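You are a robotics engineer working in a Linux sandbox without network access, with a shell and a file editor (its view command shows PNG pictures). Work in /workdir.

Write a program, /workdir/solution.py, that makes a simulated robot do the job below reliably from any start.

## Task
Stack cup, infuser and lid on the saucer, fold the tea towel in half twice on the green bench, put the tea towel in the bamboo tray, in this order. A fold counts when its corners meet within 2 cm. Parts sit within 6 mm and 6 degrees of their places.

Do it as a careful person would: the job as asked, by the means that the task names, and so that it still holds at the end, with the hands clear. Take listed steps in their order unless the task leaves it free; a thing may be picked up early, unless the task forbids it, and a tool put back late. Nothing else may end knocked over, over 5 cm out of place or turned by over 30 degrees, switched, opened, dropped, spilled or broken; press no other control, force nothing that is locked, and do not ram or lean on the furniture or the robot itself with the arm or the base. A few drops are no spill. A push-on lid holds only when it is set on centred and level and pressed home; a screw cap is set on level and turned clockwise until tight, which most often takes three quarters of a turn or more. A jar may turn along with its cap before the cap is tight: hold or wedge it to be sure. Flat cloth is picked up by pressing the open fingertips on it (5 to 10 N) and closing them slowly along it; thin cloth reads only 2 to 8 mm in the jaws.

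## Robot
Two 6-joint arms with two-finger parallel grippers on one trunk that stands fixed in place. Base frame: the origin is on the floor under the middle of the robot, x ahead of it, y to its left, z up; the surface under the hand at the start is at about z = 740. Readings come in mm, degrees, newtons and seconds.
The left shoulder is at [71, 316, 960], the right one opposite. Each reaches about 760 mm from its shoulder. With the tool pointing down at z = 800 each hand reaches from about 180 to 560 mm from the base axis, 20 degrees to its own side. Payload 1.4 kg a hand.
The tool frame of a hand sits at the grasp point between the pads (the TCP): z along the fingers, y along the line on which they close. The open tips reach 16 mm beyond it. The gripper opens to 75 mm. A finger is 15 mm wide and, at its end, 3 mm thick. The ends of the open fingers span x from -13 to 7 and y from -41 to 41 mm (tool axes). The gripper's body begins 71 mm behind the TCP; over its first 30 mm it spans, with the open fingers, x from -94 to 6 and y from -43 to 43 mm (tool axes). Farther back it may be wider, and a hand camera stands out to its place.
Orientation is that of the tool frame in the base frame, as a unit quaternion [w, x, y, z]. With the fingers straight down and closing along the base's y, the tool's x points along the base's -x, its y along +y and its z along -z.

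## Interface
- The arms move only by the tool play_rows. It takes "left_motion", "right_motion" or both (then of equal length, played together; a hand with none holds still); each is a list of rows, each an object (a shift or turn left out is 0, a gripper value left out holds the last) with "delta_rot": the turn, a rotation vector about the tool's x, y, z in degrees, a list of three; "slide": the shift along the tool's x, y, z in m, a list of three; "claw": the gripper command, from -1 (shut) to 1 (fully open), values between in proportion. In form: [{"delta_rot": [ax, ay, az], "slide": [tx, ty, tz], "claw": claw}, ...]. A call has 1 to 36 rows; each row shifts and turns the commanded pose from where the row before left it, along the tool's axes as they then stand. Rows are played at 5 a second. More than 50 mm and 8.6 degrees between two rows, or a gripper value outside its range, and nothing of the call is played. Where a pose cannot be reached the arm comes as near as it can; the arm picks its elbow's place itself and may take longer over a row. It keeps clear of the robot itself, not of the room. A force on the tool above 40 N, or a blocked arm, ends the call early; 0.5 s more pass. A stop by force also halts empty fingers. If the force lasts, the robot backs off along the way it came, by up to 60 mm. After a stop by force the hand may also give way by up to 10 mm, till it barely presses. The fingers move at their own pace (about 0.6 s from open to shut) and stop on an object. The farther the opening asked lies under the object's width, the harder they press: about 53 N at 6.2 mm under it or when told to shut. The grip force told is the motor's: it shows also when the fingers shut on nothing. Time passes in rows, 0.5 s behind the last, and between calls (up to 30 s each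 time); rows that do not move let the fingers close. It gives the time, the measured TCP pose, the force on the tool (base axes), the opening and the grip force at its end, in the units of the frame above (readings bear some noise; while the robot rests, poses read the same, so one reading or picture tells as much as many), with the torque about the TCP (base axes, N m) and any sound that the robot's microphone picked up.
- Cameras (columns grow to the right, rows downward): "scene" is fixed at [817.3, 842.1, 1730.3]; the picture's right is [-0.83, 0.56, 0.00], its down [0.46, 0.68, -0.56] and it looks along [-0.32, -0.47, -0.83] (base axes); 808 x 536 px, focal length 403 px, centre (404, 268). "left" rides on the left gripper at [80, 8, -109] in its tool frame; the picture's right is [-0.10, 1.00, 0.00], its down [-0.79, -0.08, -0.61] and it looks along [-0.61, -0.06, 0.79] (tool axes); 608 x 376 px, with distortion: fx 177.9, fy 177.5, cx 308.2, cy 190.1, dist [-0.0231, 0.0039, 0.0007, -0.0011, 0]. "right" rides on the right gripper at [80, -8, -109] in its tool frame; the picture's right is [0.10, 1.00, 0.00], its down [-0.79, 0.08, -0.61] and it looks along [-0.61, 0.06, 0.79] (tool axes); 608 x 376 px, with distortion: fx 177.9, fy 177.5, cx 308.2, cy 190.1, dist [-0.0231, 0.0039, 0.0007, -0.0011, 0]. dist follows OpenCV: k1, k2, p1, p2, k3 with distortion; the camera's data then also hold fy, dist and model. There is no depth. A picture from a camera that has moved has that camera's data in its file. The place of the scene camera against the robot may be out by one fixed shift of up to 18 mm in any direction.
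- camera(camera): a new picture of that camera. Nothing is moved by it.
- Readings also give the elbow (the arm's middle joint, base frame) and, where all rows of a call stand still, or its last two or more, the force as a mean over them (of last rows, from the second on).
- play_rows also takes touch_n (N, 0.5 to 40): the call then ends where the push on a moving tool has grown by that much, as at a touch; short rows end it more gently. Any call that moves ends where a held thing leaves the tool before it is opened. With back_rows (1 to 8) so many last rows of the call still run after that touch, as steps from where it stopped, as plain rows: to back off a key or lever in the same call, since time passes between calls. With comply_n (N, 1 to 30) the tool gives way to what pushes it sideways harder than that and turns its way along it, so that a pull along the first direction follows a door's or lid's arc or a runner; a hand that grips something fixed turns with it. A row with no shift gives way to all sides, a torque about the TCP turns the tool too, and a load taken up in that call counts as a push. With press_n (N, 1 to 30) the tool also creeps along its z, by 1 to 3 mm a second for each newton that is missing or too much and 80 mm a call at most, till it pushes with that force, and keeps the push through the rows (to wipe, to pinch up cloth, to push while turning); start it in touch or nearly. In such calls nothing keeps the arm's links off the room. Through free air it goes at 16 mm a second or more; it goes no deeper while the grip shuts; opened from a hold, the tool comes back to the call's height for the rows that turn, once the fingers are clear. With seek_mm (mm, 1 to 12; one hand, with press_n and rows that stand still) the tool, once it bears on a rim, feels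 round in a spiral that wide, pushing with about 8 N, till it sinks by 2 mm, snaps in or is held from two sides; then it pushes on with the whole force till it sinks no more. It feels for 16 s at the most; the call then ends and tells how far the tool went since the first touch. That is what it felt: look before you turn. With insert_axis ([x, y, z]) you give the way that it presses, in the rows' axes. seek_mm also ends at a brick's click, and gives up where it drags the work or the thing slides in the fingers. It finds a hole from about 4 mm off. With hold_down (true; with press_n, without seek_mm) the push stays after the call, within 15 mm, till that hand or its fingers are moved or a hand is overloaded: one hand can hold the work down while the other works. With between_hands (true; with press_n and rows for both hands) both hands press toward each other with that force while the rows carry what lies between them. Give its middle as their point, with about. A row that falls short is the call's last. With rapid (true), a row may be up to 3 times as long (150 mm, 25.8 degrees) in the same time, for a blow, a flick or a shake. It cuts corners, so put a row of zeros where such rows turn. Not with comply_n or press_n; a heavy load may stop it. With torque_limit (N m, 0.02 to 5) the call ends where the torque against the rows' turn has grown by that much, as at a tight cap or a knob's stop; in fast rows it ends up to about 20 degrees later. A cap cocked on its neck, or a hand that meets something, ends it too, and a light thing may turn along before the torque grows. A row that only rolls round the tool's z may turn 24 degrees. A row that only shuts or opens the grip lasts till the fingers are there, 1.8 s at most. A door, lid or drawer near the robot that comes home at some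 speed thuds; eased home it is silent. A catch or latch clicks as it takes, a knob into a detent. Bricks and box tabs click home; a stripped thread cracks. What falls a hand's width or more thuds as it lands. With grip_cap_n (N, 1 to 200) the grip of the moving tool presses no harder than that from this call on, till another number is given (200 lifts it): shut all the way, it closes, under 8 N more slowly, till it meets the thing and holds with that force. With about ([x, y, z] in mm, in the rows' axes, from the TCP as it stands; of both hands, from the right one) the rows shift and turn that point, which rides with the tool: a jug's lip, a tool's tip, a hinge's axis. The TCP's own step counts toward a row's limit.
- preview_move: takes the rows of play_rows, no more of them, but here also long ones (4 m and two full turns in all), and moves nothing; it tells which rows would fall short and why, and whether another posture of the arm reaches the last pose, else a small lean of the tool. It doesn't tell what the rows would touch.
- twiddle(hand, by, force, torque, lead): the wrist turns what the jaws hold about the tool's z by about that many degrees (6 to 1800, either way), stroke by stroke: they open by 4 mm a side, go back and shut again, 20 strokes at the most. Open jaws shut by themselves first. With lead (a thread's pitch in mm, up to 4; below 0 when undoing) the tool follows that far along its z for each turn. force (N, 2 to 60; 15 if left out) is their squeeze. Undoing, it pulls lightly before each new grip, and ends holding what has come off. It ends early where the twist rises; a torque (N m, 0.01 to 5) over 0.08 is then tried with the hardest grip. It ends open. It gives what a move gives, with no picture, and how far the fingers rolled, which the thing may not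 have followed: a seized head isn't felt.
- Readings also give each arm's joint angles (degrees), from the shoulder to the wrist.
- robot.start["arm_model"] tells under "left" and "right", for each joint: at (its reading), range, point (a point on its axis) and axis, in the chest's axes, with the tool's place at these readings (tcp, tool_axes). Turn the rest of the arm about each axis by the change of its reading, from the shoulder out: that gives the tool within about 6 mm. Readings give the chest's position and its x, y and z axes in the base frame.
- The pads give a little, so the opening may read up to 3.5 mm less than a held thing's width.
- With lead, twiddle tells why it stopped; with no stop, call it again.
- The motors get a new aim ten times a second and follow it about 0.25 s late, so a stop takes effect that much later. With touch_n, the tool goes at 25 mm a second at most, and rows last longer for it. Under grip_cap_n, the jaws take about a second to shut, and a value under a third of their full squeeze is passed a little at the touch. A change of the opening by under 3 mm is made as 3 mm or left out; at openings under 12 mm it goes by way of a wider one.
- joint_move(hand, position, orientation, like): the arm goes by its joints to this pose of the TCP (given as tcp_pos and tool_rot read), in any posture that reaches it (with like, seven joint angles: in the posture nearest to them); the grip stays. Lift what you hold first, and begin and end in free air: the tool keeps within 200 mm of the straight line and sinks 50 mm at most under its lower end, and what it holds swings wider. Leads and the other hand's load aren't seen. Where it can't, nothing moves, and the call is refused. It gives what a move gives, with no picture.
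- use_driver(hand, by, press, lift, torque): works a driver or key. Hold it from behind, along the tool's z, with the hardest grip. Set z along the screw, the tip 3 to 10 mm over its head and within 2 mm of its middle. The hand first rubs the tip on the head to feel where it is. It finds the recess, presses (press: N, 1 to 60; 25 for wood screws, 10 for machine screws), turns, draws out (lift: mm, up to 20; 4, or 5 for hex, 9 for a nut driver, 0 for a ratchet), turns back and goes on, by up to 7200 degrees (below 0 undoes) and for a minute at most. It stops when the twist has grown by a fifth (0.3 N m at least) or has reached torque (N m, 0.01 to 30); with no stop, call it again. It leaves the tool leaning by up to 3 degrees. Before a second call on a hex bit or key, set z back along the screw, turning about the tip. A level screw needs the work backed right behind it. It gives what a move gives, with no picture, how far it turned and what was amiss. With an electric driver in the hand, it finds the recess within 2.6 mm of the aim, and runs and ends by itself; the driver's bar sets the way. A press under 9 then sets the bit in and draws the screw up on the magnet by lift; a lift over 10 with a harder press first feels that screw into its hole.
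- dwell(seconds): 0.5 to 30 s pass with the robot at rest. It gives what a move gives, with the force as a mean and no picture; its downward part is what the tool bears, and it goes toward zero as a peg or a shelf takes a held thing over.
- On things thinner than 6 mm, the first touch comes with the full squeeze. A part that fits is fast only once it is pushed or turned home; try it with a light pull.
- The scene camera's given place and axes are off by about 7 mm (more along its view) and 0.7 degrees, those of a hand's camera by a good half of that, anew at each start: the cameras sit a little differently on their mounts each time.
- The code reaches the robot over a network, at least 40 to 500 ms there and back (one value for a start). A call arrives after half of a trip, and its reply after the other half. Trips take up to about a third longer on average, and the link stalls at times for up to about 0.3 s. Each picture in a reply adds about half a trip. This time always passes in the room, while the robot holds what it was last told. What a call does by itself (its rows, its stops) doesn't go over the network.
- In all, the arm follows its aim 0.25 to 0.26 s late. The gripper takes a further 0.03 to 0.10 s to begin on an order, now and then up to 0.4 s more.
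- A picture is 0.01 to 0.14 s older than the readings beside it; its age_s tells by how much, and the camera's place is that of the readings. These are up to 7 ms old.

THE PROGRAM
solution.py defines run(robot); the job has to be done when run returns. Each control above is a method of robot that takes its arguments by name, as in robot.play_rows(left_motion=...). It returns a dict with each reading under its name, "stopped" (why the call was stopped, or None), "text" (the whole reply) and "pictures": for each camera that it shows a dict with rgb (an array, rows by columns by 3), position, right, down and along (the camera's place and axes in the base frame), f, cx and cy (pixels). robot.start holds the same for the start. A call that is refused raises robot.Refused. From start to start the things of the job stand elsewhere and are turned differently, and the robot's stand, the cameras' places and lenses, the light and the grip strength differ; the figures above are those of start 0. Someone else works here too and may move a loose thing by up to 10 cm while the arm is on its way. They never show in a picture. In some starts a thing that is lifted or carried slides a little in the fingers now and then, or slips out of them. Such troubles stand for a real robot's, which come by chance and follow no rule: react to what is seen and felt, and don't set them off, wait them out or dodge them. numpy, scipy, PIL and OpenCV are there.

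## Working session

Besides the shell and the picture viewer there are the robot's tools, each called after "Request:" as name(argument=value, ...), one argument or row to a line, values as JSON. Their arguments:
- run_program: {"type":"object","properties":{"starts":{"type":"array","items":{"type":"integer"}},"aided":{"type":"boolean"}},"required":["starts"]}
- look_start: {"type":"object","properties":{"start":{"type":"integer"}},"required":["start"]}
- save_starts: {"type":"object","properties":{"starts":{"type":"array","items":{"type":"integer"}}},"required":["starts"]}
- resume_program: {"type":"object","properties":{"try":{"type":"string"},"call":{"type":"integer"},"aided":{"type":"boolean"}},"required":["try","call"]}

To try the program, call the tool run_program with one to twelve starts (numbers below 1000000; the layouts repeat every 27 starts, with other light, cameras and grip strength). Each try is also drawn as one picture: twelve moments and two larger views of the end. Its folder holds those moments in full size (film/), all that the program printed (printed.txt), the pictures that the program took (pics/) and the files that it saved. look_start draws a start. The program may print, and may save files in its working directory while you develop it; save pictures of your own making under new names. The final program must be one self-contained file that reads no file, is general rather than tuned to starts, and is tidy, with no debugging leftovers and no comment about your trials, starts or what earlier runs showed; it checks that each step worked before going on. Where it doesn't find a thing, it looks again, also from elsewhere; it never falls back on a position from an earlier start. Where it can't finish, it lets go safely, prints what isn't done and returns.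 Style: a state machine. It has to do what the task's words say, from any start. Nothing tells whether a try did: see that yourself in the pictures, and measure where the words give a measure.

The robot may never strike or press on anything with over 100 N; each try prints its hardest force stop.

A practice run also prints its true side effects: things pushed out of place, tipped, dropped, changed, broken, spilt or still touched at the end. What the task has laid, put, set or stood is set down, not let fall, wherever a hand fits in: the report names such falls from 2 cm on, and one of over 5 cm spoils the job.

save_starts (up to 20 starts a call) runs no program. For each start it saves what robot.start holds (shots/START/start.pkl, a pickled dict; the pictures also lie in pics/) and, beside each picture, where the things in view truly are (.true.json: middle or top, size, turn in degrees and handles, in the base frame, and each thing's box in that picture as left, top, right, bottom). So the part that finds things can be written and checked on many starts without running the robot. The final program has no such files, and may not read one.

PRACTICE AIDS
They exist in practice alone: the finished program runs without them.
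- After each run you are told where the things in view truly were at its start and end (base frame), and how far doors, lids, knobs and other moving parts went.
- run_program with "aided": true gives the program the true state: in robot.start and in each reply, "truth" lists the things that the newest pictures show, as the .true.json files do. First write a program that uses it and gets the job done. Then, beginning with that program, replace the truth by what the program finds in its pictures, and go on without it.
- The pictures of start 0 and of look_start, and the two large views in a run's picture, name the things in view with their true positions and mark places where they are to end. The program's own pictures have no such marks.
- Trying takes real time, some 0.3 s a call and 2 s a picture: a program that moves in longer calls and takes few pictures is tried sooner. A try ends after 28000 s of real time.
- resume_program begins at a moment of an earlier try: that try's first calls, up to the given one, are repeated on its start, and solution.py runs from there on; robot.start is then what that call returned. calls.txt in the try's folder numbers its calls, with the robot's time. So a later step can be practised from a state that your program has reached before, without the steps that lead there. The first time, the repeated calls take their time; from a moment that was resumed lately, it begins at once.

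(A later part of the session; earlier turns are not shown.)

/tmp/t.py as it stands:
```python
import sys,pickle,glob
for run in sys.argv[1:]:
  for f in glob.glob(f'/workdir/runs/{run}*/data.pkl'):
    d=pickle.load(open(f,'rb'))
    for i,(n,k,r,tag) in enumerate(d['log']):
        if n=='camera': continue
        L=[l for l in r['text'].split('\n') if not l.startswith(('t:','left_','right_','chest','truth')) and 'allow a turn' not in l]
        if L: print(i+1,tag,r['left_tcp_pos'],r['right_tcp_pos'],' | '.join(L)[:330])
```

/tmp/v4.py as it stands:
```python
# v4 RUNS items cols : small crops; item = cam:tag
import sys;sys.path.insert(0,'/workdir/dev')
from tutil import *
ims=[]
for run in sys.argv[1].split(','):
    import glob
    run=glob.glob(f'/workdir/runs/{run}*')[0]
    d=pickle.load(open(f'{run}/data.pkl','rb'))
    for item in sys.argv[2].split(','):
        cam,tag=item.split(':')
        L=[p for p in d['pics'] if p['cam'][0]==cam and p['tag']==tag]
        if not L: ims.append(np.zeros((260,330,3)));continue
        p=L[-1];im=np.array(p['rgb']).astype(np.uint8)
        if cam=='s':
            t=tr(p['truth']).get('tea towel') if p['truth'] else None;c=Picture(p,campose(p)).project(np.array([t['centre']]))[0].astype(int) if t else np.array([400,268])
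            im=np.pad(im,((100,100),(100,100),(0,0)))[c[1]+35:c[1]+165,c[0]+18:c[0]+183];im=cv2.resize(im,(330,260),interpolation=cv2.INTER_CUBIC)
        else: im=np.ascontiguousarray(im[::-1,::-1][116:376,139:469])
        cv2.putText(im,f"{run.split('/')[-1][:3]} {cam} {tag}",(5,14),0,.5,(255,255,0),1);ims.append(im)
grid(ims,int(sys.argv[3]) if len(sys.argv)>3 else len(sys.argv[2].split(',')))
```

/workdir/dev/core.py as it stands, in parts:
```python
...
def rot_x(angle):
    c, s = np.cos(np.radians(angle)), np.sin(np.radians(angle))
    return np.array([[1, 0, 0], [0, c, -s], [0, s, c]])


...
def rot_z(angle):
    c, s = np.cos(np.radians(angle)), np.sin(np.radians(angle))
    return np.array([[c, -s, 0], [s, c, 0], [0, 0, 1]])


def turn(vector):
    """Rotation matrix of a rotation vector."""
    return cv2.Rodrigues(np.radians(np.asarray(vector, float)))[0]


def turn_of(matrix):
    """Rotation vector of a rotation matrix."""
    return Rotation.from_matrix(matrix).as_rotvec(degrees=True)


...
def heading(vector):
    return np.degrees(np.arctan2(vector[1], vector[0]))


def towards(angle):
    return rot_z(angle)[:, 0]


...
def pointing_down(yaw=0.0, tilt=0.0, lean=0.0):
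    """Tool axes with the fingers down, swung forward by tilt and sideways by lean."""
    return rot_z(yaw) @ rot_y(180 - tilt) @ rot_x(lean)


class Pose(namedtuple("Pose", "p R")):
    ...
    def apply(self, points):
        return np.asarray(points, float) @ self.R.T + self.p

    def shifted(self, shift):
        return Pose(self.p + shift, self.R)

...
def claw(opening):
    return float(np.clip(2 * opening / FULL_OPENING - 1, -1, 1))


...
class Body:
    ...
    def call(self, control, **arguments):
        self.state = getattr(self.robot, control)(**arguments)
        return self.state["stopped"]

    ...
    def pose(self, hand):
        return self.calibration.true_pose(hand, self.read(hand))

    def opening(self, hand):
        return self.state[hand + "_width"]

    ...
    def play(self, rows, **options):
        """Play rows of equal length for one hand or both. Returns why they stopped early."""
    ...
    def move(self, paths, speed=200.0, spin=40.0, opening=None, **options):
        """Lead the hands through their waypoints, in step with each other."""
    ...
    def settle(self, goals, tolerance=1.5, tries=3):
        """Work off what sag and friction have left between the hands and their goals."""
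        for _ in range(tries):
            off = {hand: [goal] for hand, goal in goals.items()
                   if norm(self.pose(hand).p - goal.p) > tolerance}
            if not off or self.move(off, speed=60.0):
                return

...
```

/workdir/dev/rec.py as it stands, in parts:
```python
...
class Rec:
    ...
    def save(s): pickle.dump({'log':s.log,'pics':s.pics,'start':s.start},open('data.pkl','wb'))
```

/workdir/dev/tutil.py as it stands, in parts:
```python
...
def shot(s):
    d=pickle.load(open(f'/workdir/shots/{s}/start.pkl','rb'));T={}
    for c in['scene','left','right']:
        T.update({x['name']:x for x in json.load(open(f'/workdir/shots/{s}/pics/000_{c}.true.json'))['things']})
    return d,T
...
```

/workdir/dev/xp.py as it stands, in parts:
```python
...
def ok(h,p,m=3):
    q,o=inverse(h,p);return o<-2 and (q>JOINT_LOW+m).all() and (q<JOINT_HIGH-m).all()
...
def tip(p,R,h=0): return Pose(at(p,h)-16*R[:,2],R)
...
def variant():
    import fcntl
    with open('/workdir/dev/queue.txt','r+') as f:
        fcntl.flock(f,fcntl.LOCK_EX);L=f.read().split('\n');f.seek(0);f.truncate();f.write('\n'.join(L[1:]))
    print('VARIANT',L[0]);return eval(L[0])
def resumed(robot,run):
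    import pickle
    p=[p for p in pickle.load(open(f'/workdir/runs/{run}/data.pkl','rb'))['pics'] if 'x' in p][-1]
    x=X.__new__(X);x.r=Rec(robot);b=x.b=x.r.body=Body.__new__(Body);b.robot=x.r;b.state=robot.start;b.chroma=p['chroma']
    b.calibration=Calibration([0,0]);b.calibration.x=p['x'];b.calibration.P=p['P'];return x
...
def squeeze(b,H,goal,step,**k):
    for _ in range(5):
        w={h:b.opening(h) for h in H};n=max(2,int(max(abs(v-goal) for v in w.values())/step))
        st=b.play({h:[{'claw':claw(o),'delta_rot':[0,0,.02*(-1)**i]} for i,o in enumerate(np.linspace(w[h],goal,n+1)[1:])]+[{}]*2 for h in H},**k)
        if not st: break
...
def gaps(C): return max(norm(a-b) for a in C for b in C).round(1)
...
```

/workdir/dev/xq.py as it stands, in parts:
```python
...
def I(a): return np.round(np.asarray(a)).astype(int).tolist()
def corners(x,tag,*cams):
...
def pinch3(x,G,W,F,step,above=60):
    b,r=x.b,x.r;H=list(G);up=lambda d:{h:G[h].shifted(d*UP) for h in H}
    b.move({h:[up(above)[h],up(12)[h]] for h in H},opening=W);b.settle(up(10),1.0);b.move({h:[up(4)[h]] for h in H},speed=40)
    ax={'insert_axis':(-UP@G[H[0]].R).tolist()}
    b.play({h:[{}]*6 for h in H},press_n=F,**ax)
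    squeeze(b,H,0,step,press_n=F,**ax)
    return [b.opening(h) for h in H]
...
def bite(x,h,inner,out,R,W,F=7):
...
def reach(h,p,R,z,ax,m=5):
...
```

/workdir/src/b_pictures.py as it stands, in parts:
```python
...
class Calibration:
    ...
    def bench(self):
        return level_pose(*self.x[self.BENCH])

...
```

```bash
cd /workdir
tail -3 runs/033_start10/calls.txt | cut -c1-150
cat >> dev/xq.py <<'E'
def carry2(x,C,side=-1,u=78,a=35,lean=8,H=250,F=7,run=(20,25,70,150,195,212,220)):
    b,r=x.b,x.r;h='right';tray=b.calibration.bench.p+[-150,-370,0];c=C.mean(0);c[2]=740
    ex,ey=np.eye(3)[:2];out=side*ey
    edge=c+u*ex+(0 if side>0 else -218)*ey;p=edge-a*out;W=a+14
    R=rot_x(-side*lean)@pointing_down(0,0)
    for t in range(0,40,5):
        R=rot_x(-side*lean)@pointing_down(0,t)
        if ok(h,tip(p+W/2*out,R,40),5): break
    b.move({'left':[Pose(np.array([400,c[1]+230,930.]),pointing_down(-90,30))],'right':[reach(h,p,R,110,ex)]})
    w=bite(x,h,p,out,R,W,F);C=corners(x,'bite',*HANDS);s=f"CARRY t{t} w{w} gap{gaps(C)} {I((C-b.pose(h).p)@ey)}"
    P=lambda q,z,yw=0:reach(h,q,rot_z(yw)@R,z,towards(yw))
    b.move({h:[P(p,60),P(p-40*out,150),P(p-100*out,H)]},speed=120);C=corners(x,'hang','left');s+=f" hang{gaps(C)}"
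    T=lambda v:np.array([tray[0]+side*(v-144),tray[1]+u-78,0]);yw=-90
    b.move({h:[P((p-100*out+T(30))/2,H,yw/2),P(T(run[0]),H,yw)]},speed=120);C=corners(x,'over');s+=f" z{I(C[:,2]-740)}"
    b.move({h:[P(T(v),z,yw) for v,z in zip(run[1:],(205,180,125,65,30,17))]},speed=100);C=corners(x,'laid',h);s+=f" laid{gaps(C)}"
    squeeze(b,[h],36,8);end=b.pose(h)
    b.move({h:[end.shifted(-50*end.R[:,2]),end.shifted(150*UP-side*80*ex)]},speed=120)
    C=corners(x,'end',h);print(f'[{len(r.log)}]',s,'->',I((C-C.mean(0))[:,:2]),'GAP',gaps(C),x.t['top_z'],x.t['lies_open'],'outline',I((b.calibration.bench.apply(np.array(x.t['corners'])-[595,0,740])-tray)[:,:2]))
E
cat > solution.py <<'E'
import sys;sys.path.insert(0,'/workdir/dev')
from xq import *
def run(robot):
    x=resumed(robot,'033_start10');V=variant()
    try: carry2(x,corners(x,'start'),**V)
    finally: x.r.save()
E
printf 'dict(side=-1)\ndict(side=1)\n' > dev/queue.txt
```

```text
46 80.8 s camera
47 81.1 s camera
48 81.5 s camera
```

Request:
resume_program(
  try="033_start10",
  call=48,
  aided=true,
)

```text
start 10: the program ran to its end; ended at 121 s after 24 calls; force stops 0; side effects: none; picture: runs/035_start10/film.png
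truly, at the start (base frame, mm): saucer middle [479.0, 338.0, 748.0], turned -84.0 degrees; infuser cup middle [338.0, 399.0, 776.0], turned -90.0 degrees; steel infuser middle [713.0, 211.0, 769.0], turned -85.0 degrees; cup lid middle [514.0, 471.0, 755.0], turned -59.0 degrees; tea towel middle [443.0, 15.0, 741.0], its own corners [[304.0, -222.0, 741.0], [614.0, -203.0, 741.0], [584.0, 254.0, 741.0], [271.0, 232.0, 743.0]], 99% lying open; green bench top [595.0, 0.0, 740.0], turned -90.0 degrees; linen tray top [445.0, -370.0, 745.0], turned -90.0 degrees; bamboo tray middle [445.0, -370.0, 755.0], turned -90.0 degrees
truly, at the end (base frame, mm): saucer middle [479.0, 338.0, 748.0], turned -84.0 degrees; infuser cup middle [338.0, 399.0, 776.0], turned -90.0 degrees; steel infuser middle [713.0, 211.0, 769.0], turned -85.0 degrees; cup lid middle [514.0, 471.0, 755.0], turned -59.0 degrees; tea towel middle [470.0, -407.0, 759.0], its own corners [[525.0, -298.0, 747.0], [550.0, -337.0, 746.0], [563.0, -355.0, 746.0], [557.0, -340.0, 754.0]], 23% lying open; green bench top [595.0, 0.0, 740.0], turned -90.0 degrees; linen tray top [445.0, -370.0, 745.0], turned -90.0 degrees; bamboo tray middle [445.0, -370.0, 755.0], turned -90.0 degrees
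VARIANT dict(side=-1)
[24] CARRY t0 w2.1 gap10.0 [194, 187, 193, 191] hang67.7 z[28, 6, 6, 37] laid68.5 -> [[-24, 35], [1, -5], [14, -23], [8, -8]] GAP 68.5 789.0 0.23 outline [[-64, -89], [121, -92], [80, 73], [-71, 59]]
```

Request:
resume_program(
  try="033_start10",
  call=48,
  aided=true,
)

```text
start 10: the program ran to its end; ended at 116 s after 24 calls; force stops 0; side effects: none; picture: runs/036_start10/film.png
truly, at the start (base frame, mm): saucer middle [479.0, 338.0, 748.0], turned -84.0 degrees; infuser cup middle [338.0, 399.0, 776.0], turned -90.0 degrees; steel infuser middle [713.0, 211.0, 769.0], turned -85.0 degrees; cup lid middle [514.0, 471.0, 755.0], turned -59.0 degrees; tea towel middle [443.0, 15.0, 741.0], its own corners [[304.0, -222.0, 741.0], [614.0, -203.0, 741.0], [584.0, 254.0, 741.0], [271.0, 232.0, 743.0]], 99% lying open; green bench top [595.0, 0.0, 740.0], turned -90.0 degrees; linen tray top [445.0, -370.0, 745.0], turned -90.0 degrees; bamboo tray middle [445.0, -370.0, 755.0], turned -90.0 degrees
truly, at the end (base frame, mm): saucer middle [479.0, 338.0, 748.0], turned -84.0 degrees; infuser cup middle [338.0, 399.0, 776.0], turned -90.0 degrees; steel infuser middle [713.0, 211.0, 769.0], turned -85.0 degrees; cup lid middle [514.0, 471.0, 755.0], turned -59.0 degrees; tea towel middle [445.0, -386.0, 751.0], its own corners [[555.0, -315.0, 752.0], [538.0, -300.0, 746.0], [564.0, -338.0, 746.0], [536.0, -300.0, 752.0]], 25% lying open; green bench top [595.0, 0.0, 740.0], turned -90.0 degrees; linen tray top [445.0, -370.0, 745.0], turned -90.0 degrees; bamboo tray middle [445.0, -370.0, 755.0], turned -90.0 degrees
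VARIANT dict(side=1)
[24] CARRY t0 w3.8 gap34.0 [23, 19, 25, 8] hang45.6 z[263, 241, 258, 250] laid57.4 -> [[7, -2], [-10, 13], [16, -25], [-12, 13]] GAP 47.6 770.0 0.25 outline [[-113, -96], [112, -76], [109, 56], [-114, 62]]
```

```bash
cd /workdir; python3 /tmp/t.py 035 036; python3 /tmp/v4.py 035,036 r:bite,s:hang,s:over,s:laid,s:end 5
```

```text
(no output)
```

View /tmp/a.png

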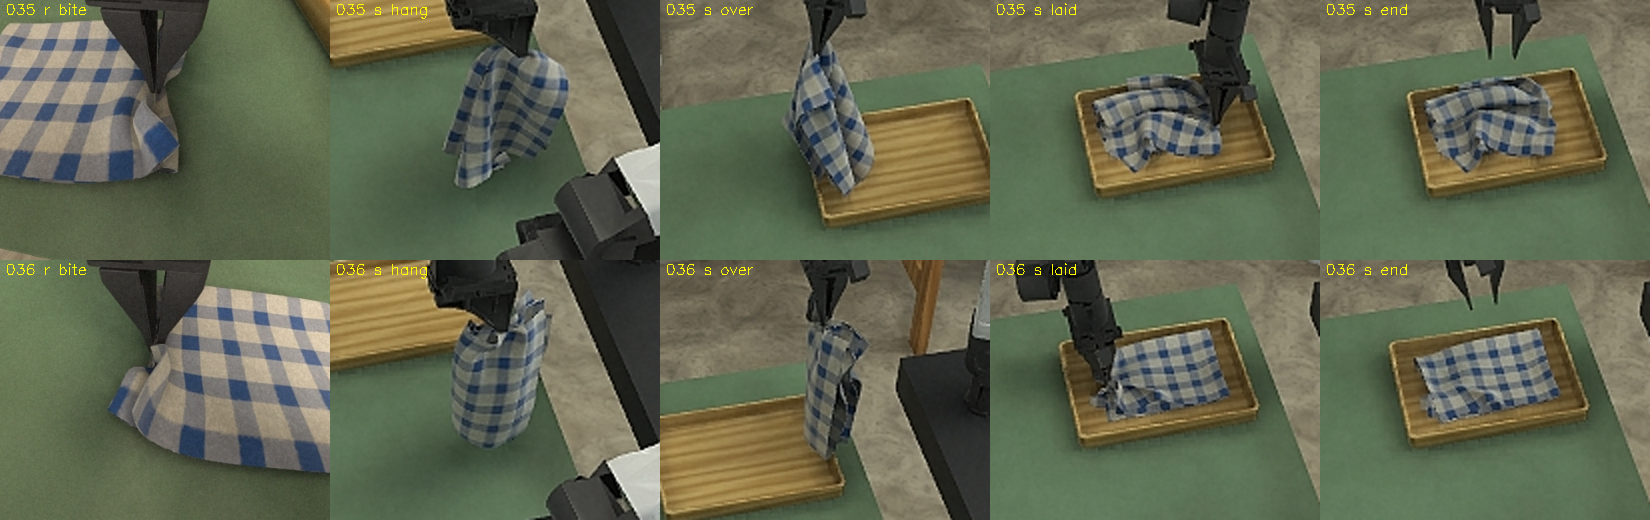

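```bash
cd /workdir
cat > solution.py <<'E'
import sys;sys.path.insert(0,'/workdir/dev')
from xq import *
def run(robot):
    x=resumed(robot,'033_start10');V=variant();b=x.b;h='right';ex,ey=np.eye(3)[:2]
    try:
        for W,F,step,u,v in V:
            C=C0=corners(x,'start');c=C.mean(0);p=c+u*ex-v*ey
            G=tip(p,pointing_down(0,5))
            if b.pose('right').p[2]>820: b.move({'left':[Pose(np.array([400,c[1]+230,930.]),pointing_down(-90,30))],'right':[G.shifted(100*UP)]})
            w=pinch3(x,{h:G.shifted(5*UP)},W,F,step,20);C=corners(x,f'p{u}{v}',h,'left');s=f"{W,F,step,u,v} w{w} moved{I((C-C0)@ey)} z{I(C[:,2]-740)} gap{gaps(C)}"
            squeeze(b,[h],W,8,press_n=F,insert_axis=(-UP@G.R).tolist())
            b.move({h:[G.shifted(30*UP)]},speed=100);C=corners(x,'undone')
            print(s,'undone',I((C-C0)@ey),gaps(C),x.t['top_z'])
    finally: x.r.save()
E
printf '[(48,7,10,60,35),(48,7,4,60,52),(48,7,10,120,52),(48,7,10,35,35)]\n' > dev/queue.txt
```

```text
(no output)
```

Request:
resume_program(
  try="033_start10",
  call=48,
  aided=true,
)

```text
start 10: the program ran to its end; ended at 153 s after 53 calls; force stops 0; side effects: none; picture: runs/037_start10/film.png
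truly, at the start (base frame, mm): saucer middle [479.0, 338.0, 748.0], turned -84.0 degrees; infuser cup middle [338.0, 399.0, 776.0], turned -90.0 degrees; steel infuser middle [713.0, 211.0, 769.0], turned -85.0 degrees; cup lid middle [514.0, 471.0, 755.0], turned -59.0 degrees; tea towel middle [443.0, 15.0, 741.0], its own corners [[304.0, -222.0, 741.0], [614.0, -203.0, 741.0], [584.0, 254.0, 741.0], [271.0, 232.0, 743.0]], 99% lying open; green bench top [595.0, 0.0, 740.0], turned -90.0 degrees; linen tray top [445.0, -370.0, 745.0], turned -90.0 degrees; bamboo tray middle [445.0, -370.0, 755.0], turned -90.0 degrees
truly, at the end (base frame, mm): saucer middle [479.0, 338.0, 748.0], turned -84.0 degrees; infuser cup middle [338.0, 399.0, 776.0], turned -90.0 degrees; steel infuser middle [713.0, 211.0, 769.0], turned -85.0 degrees; cup lid middle [514.0, 471.0, 755.0], turned -59.0 degrees; tea towel middle [355.0, -18.0, 744.0], its own corners [[282.0, 94.0, 745.0], [278.0, 85.0, 741.0], [285.0, 91.0, 741.0], [280.0, 81.0, 747.0]], 26% lying open; green bench top [595.0, 0.0, 740.0], turned -90.0 degrees; linen tray top [445.0, -370.0, 745.0], turned -90.0 degrees; bamboo tray middle [445.0, -370.0, 755.0], turned -90.0 degrees
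VARIANT [(48,7,10,60,35),(48,7,4,60,52),(48,7,10,120,52),(48,7,10,35,35)]
(48, 7, 10, 60, 35) w[2.1] moved[3, 3, 2, 8] z[3, 1, 1, 10] gap21.2 undone [11, 10, 10, 2] 10.5 761.0
(48, 7, 4, 60, 52) w[2.7] moved[0, 1, 1, -14] z[4, 1, 1, 22] gap30.4 undone [1, 1, 1, 1] 12.9 763.0
(48, 7, 10, 120, 52) w[2.3] moved[2, 2, 2, 4] z[5, 1, 1, 7] gap10.2 undone [-1, 0, 0, 1] 11.0 764.0
(48, 7, 10, 35, 35) w[2.1] moved[-5, -5, -6, -10] z[6, 1, 1, 7] gap12.3 undone [6, 4, 4, 0] 13.3 765.0
```

```bash
cd /workdir
cat >> dev/xq.py <<'E'
def rows_of(poses,widths):
    return [{'slide':((q.p-p.p)@p.R/1000).tolist(),'delta_rot':(turn_of(p.R.T@q.R)+[0,0,.02*(-1)**i]).tolist(),'claw':claw(w)} for i,(p,q,w) in enumerate(zip(poses,poses[1:],widths))]
def bite2(x,h,inner,out,R0,W,F=7,hh=7,lmax=20,step=4):
    b=x.b;ax=np.cross(out,UP)*-1
    def pose(w):
        l=min(lmax,np.degrees(np.arctan2(hh,w+3)));T=turn(l*ax);R=T@R0
        return Pose(at(inner,hh)+w/2*(T@out)-16*R[:,2],R)
    G=pose(W);assert (pose(W).R[:,2]@out)<0.01 or True
    b.move({h:[G.shifted(60*UP),G.shifted(14*UP)]},opening=W);b.settle({h:G.shifted(12*UP)},1.0);b.move({h:[G.shifted(4*UP)]},speed=40)
    b.play({h:[{}]*6},press_n=F,insert_axis=(-UP@G.R).tolist());print('pressed',b.pose(h).p-G.p,x.r.last[h+'_moment']);corners(x,'press',h)
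    for _ in range(5):
        w=b.opening(h);ws=np.linspace(w,0,max(2,int(w/step))+1)
        st=b.play({h:rows_of([pose(max(v,6)) for v in ws],ws[1:])+[{}]*2},press_n=F,insert_axis=(-UP@b.pose(h).R).tolist())
        if not st: break
    return b.opening(h)
def carry3(x,C,a=48,hh=7,lmax=20,H=285,F=7,dg=-55):
    b,r=x.b,x.r;h='right';tray=b.calibration.bench.p+[-150,-370,0];c=C.mean(0);c[2]=740
    out=-towards(dg);p=c-a*out;W=a+16;R=pointing_down(dg+90,0)
    b.move({'left':[Pose(np.array([420,c[1]+200,900.]),pointing_down(-110,30))],'right':[reach(h,p,R,110,towards(dg+90))]})
    w=bite2(x,h,p,out,R,W,F,hh,lmax);C=corners(x,'bite',*HANDS);s=f"CARRY w{w} gap{gaps(C)} {I(C-b.pose(h).p)}"
    P=lambda q,z,yw=0:reach(h,q,rot_z(yw)@R,z,towards(dg+90+yw))
    b.move({h:[P(p,60),P(p-50*out,160),P(p-130*out,H)]},speed=120);C=corners(x,'hang','left');s+=f" hang{gaps(C)}"
    yw=-90;fw=rot_z(yw)@out;T=lambda v:tray+(136-a+v)*fw
    b.move({h:[P((p-130*out+T(-240))/2,H,yw/2),P(T(-255),H,yw)]},speed=120);C=corners(x,'over')
    b.move({h:[P(T(v),z,yw) for v,z in ((-245,245),(-190,220),(-100,160),(-35,85),(-8,35),(0,18))]},speed=100);C=corners(x,'laid',h);s+=f" laid{gaps(C)}"
    squeeze(b,[h],40,8);end=b.pose(h)
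    b.move({h:[end.shifted(-50*end.R[:,2]),end.shifted(150*UP-80*fw)]},speed=120)
    C=corners(x,'end',h);print(f'[{len(r.log)}]',s,'->',I((C-C.mean(0))[:,:2]),'GAP',gaps(C),x.t['top_z'],x.t['lies_open'],'outline',I((b.calibration.bench.apply(np.array(x.t['corners'])-[595,0,740])-tray)[:,:2]))
E
cat > solution.py <<'E'
import sys;sys.path.insert(0,'/workdir/dev')
from xq import *
def run(robot):
    x=resumed(robot,'033_start10');V=variant()
    try: carry3(x,corners(x,'start'),**V)
    finally: x.r.save()
E
python3 -c "
import sys;sys.path.insert(0,'dev')
from xq import *
out=np.array([1.,0,0]);ax=np.cross(out,UP)*-1;print(turn(10*ax)@out)"
printf 'dict()\n' > dev/queue.txt
```

```text
[ 1.   0.  -0.2]
```

Request:
resume_program(
  try="033_start10",
  call=48,
  aided=true,
)

```text
start 10: the program ran to its end; ended at 119 s after 26 calls; force stops 0; side effects: none; picture: runs/038_start10/film.png
truly, at the start (base frame, mm): saucer middle [479.0, 338.0, 748.0], turned -84.0 degrees; infuser cup middle [338.0, 399.0, 776.0], turned -90.0 degrees; steel infuser middle [713.0, 211.0, 769.0], turned -85.0 degrees; cup lid middle [514.0, 471.0, 755.0], turned -59.0 degrees; tea towel middle [443.0, 15.0, 741.0], its own corners [[304.0, -222.0, 741.0], [614.0, -203.0, 741.0], [584.0, 254.0, 741.0], [271.0, 232.0, 743.0]], 99% lying open; green bench top [595.0, 0.0, 740.0], turned -90.0 degrees; linen tray top [445.0, -370.0, 745.0], turned -90.0 degrees; bamboo tray middle [445.0, -370.0, 755.0], turned -90.0 degrees
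truly, at the end (base frame, mm): saucer middle [479.0, 338.0, 748.0], turned -84.0 degrees; infuser cup middle [338.0, 399.0, 776.0], turned -90.0 degrees; steel infuser middle [713.0, 211.0, 769.0], turned -85.0 degrees; cup lid middle [514.0, 471.0, 755.0], turned -59.0 degrees; tea towel middle [452.0, -375.0, 750.0], its own corners [[552.0, -298.0, 746.0], [545.0, -297.0, 746.0], [551.0, -306.0, 746.0], [544.0, -292.0, 754.0]], 25% lying open; green bench top [595.0, 0.0, 740.0], turned -90.0 degrees; linen tray top [445.0, -370.0, 745.0], turned -90.0 degrees; bamboo tray middle [445.0, -370.0, 755.0], turned -90.0 degrees
VARIANT dict()
pressed [1.4 0.6 1.3] [0.21, 0.11, -0.02]
[26] CARRY w3.6 gap33.7 [[4, 4, -8], [0, -3, -16], [9, 4, -17], [-14, -5, 6]] hang33.1 laid35.6 -> [[4, 0], [-3, 1], [3, -8], [-4, 6]] GAP 17.6 767.0 0.25 outline [[-109, -82], [118, -75], [106, 73], [-106, 73]]
```

```bash
cd /workdir; python3 /tmp/t.py 038; python3 /tmp/v4.py 038 r:press,r:bite,l:bite,s:hang,s:over,s:laid,s:end,r:end 4
```

```text
(no output)
```

View /tmp/a.png

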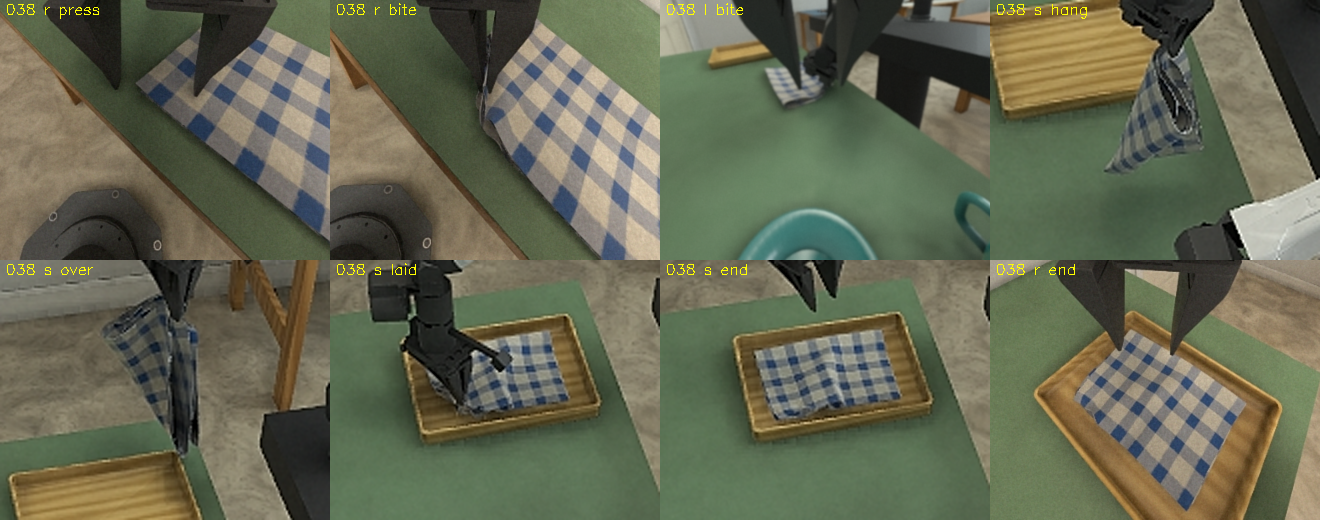

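```bash
cd /workdir
cat > /tmp/l.py <<'E'
import sys;sys.path.insert(0,'/workdir/dev')
from tutil import *
for s in range(27):
    d,T=shot(s);b=np.array(T['green bench']['top']);C=np.array(T['tea towel']['own_corners']) if 'tea towel' in T else np.zeros((4,3));c=C.mean(0)
    f=lambda n:(T[n]['centre'][:2] if n in T else None)
    I=lambda a:None if a is None else [int(v) for v in a]
    print(s,'bench',I(b[:2]),'towel',I(c[:2]),'yaw',int(heading(C[1]-C[0])),'sau',I(f('saucer')),'dy',int(f('saucer')[1]-62-(b[1]-258)) if f('saucer') else None,'cup',I(f('infuser cup')),'inf',I(f('steel infuser')),'lid',I(f('cup lid')),'L',I(d['left_tcp_pos']),'R',I(d['right_tcp_pos']))
E
python3 /tmp/l.py
```

```text
0 bench [595, 50] towel [421, 46] yaw -3 sau [477, 398] dy 544 cup [308, 425] inf [432, 558] lid [693, 327] L [174, 531, 1024] R [274, 15, 957]
1 bench [495, -50] towel [337, -51] yaw -2 sau [372, 409] dy 655 cup [217, 299] inf [336, 251] lid [661, 382] L [308, 245, 958] R [274, 5, 958]
2 bench [545, 50] towel [424, 60] yaw 0 sau [454, 390] dy 536 cup [258, 361] inf [590, 336] lid [391, 543] L [299, 361, 1032] R [271, 26, 958]
3 bench [545, 0] towel [471, 16] yaw 1 sau [475, 334] dy 530 cup [268, 405] inf [715, 350] lid [452, 471] L [351, 294, 978] R [272, -16, 958]
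4 bench [545, -200] towel [385, -202] yaw 1 sau [438, 134] dy 530 cup [281, 247] inf [660, 63] lid [560, 215] L [310, 123, 1003] R [294, -157, 1003]
5 bench [595, 50] towel [427, 63] yaw 4 sau [473, 415] dy 561 cup [319, 376] inf [652, 495] lid [688, 261] L [319, 369, 995] R [272, -7, 958]
6 bench [545, -50] towel [429, -54] yaw 0 sau [333, 410] dy 656 cup [327, 246] inf [656, 260] lid [629, 418] L [324, 224, 979] R [268, -55, 1001]
7 bench [545, 50] towel [452, 55] yaw 6 sau [441, 368] dy 514 cup [276, 360] inf [682, 299] lid [537, 513] L [178, 530, 994] R [273, -9, 958]
8 bench [545, -50] towel [397, -29] yaw -3 sau [486, 256] dy 502 cup [264, 371] inf [743, 234] lid [476, 386] L [374, 283, 957] R [322, -86, 958]
9 bench [495, 0] towel [351, 26] yaw -2 sau [403, 325] dy 521 cup [216, 439] inf [615, 293] lid [432, 503] L [321, 286, 1001] R [273, 7, 958]
10 bench [595, 0] towel [443, 15] yaw 3 sau [479, 338] dy 534 cup [338, 399] inf [713, 211] lid [514, 471] L [201, 518, 959] R [272, -20, 959]
11 bench [495, -50] towel [336, -19] yaw 0 sau [363, 295] dy 541 cup [215, 260] inf [627, 168] lid [457, 450] L [214, 510, 957] R [270, -44, 958]
12 bench [545, -100] towel [390, -106] yaw 0 sau [291, 284] dy 580 cup [503, 393] inf [667, 73] lid [657, 306] L [344, 194, 958] R [268, -54, 984]
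13 bench [595, -50] towel [490, -47] yaw 6 sau [355, 435] dy 681 cup [320, 268] inf [667, 305] lid [548, 328] L [360, 251, 958] R [268, -55, 958]
14 bench [595, 0] towel [417, 13] yaw -2 sau [454, 385] dy 581 cup [322, 310] inf [652, 352] lid [570, 512] L [283, 276, 990] R [273, 8, 959]
15 bench [495, -50] towel [341, -20] yaw 3 sau [374, 298] dy 544 cup [215, 325] inf [579, 139] lid [489, 474] L [324, 227, 988] R [270, -24, 959]
16 bench [595, 0] towel [507, -8] yaw 1 sau [516, 313] dy 509 cup [318, 414] inf [720, 327] lid [512, 450] L [307, 302, 1012] R [269, -48, 958]
17 bench [545, 0] towel [378, -2] yaw 1 sau [460, 343] dy 539 cup [242, 377] inf [599, 383] lid [731, 358] L [301, 255, 957] R [273, -22, 958]
18 bench [545, -100] towel [397, -107] yaw 2 sau [483, 215] dy 511 cup [241, 248] inf [700, 361] lid [716, 233] L [325, 224, 958] R [318, -99, 959]
19 bench [545, -50] towel [376, -58] yaw -2 sau [400, 442] dy 688 cup [330, 254] inf [613, 257] lid [542, 420] L [202, 517, 959] R [271, -26, 959]
20 bench [495, -50] towel [378, -41] yaw -3 sau [359, 265] dy 511 cup [213, 267] inf [640, 184] lid [363, 417] L [336, 204, 978] R [269, -47, 958]
21 bench [595, -100] towel [460, -94] yaw 0 sau [493, 241] dy 537 cup [328, 221] inf [675, 129] lid [557, 397] L [327, 223, 982] R [321, -94, 957]
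22 bench [545, 0] towel [459, 31] yaw -14 sau [382, 490] dy 686 cup [291, 305] inf [534, 354] lid [660, 500] L [209, 614, 959] R [273, -1, 959]
23 bench [645, -150] towel [510, -144] yaw 0 sau [557, 174] dy 520 cup [374, 231] inf [737, 51] lid [531, 325] L [261, 462, 957] R [348, -182, 958]
24 bench [595, -100] towel [445, -89] yaw 0 sau [469, 238] dy 534 cup [326, 282] inf [615, 227] lid [602, 385] L [236, 492, 957] R [317, -103, 958]
25 bench [545, -50] towel [387, -20] yaw 1 sau [457, 272] dy 518 cup [269, 379] inf [635, 170] lid [646, 341] L [317, 270, 1004] R [272, -32, 982]
26 bench [495, -100] towel [336, -109] yaw -1 sau [366, 341] dy 637 cup [212, 256] inf [593, 196] lid [615, 346] L [341, 268, 959] R [399, -301, 959]
```

```bash
cd /workdir; ls; ls src dev; wc -l src/*.py dev/*.py
```

```text
dev
pics
runs
shots
solution.py
src
start0
dev:
__pycache__
build.py
core.py
fit2.py
fit3.py
fitk.py
gt.py
gt3.py
lib0.py
queue.txt
rec.py
tutil.py
xp.py
xq.py

src:
a_geometry.py
b_pictures.py
c_body.py
  179 src/a_geometry.py
  353 src/b_pictures.py
  104 src/c_body.py
    4 dev/build.py
  636 dev/core.py
   36 dev/fit2.py
   32 dev/fit3.py
   37 dev/fitk.py
   56 dev/gt.py
   13 dev/gt3.py
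   72 dev/lib0.py
   26 dev/rec.py
   25 dev/tutil.py
  116 dev/xp.py
  204 dev/xq.py
 1893 total
```

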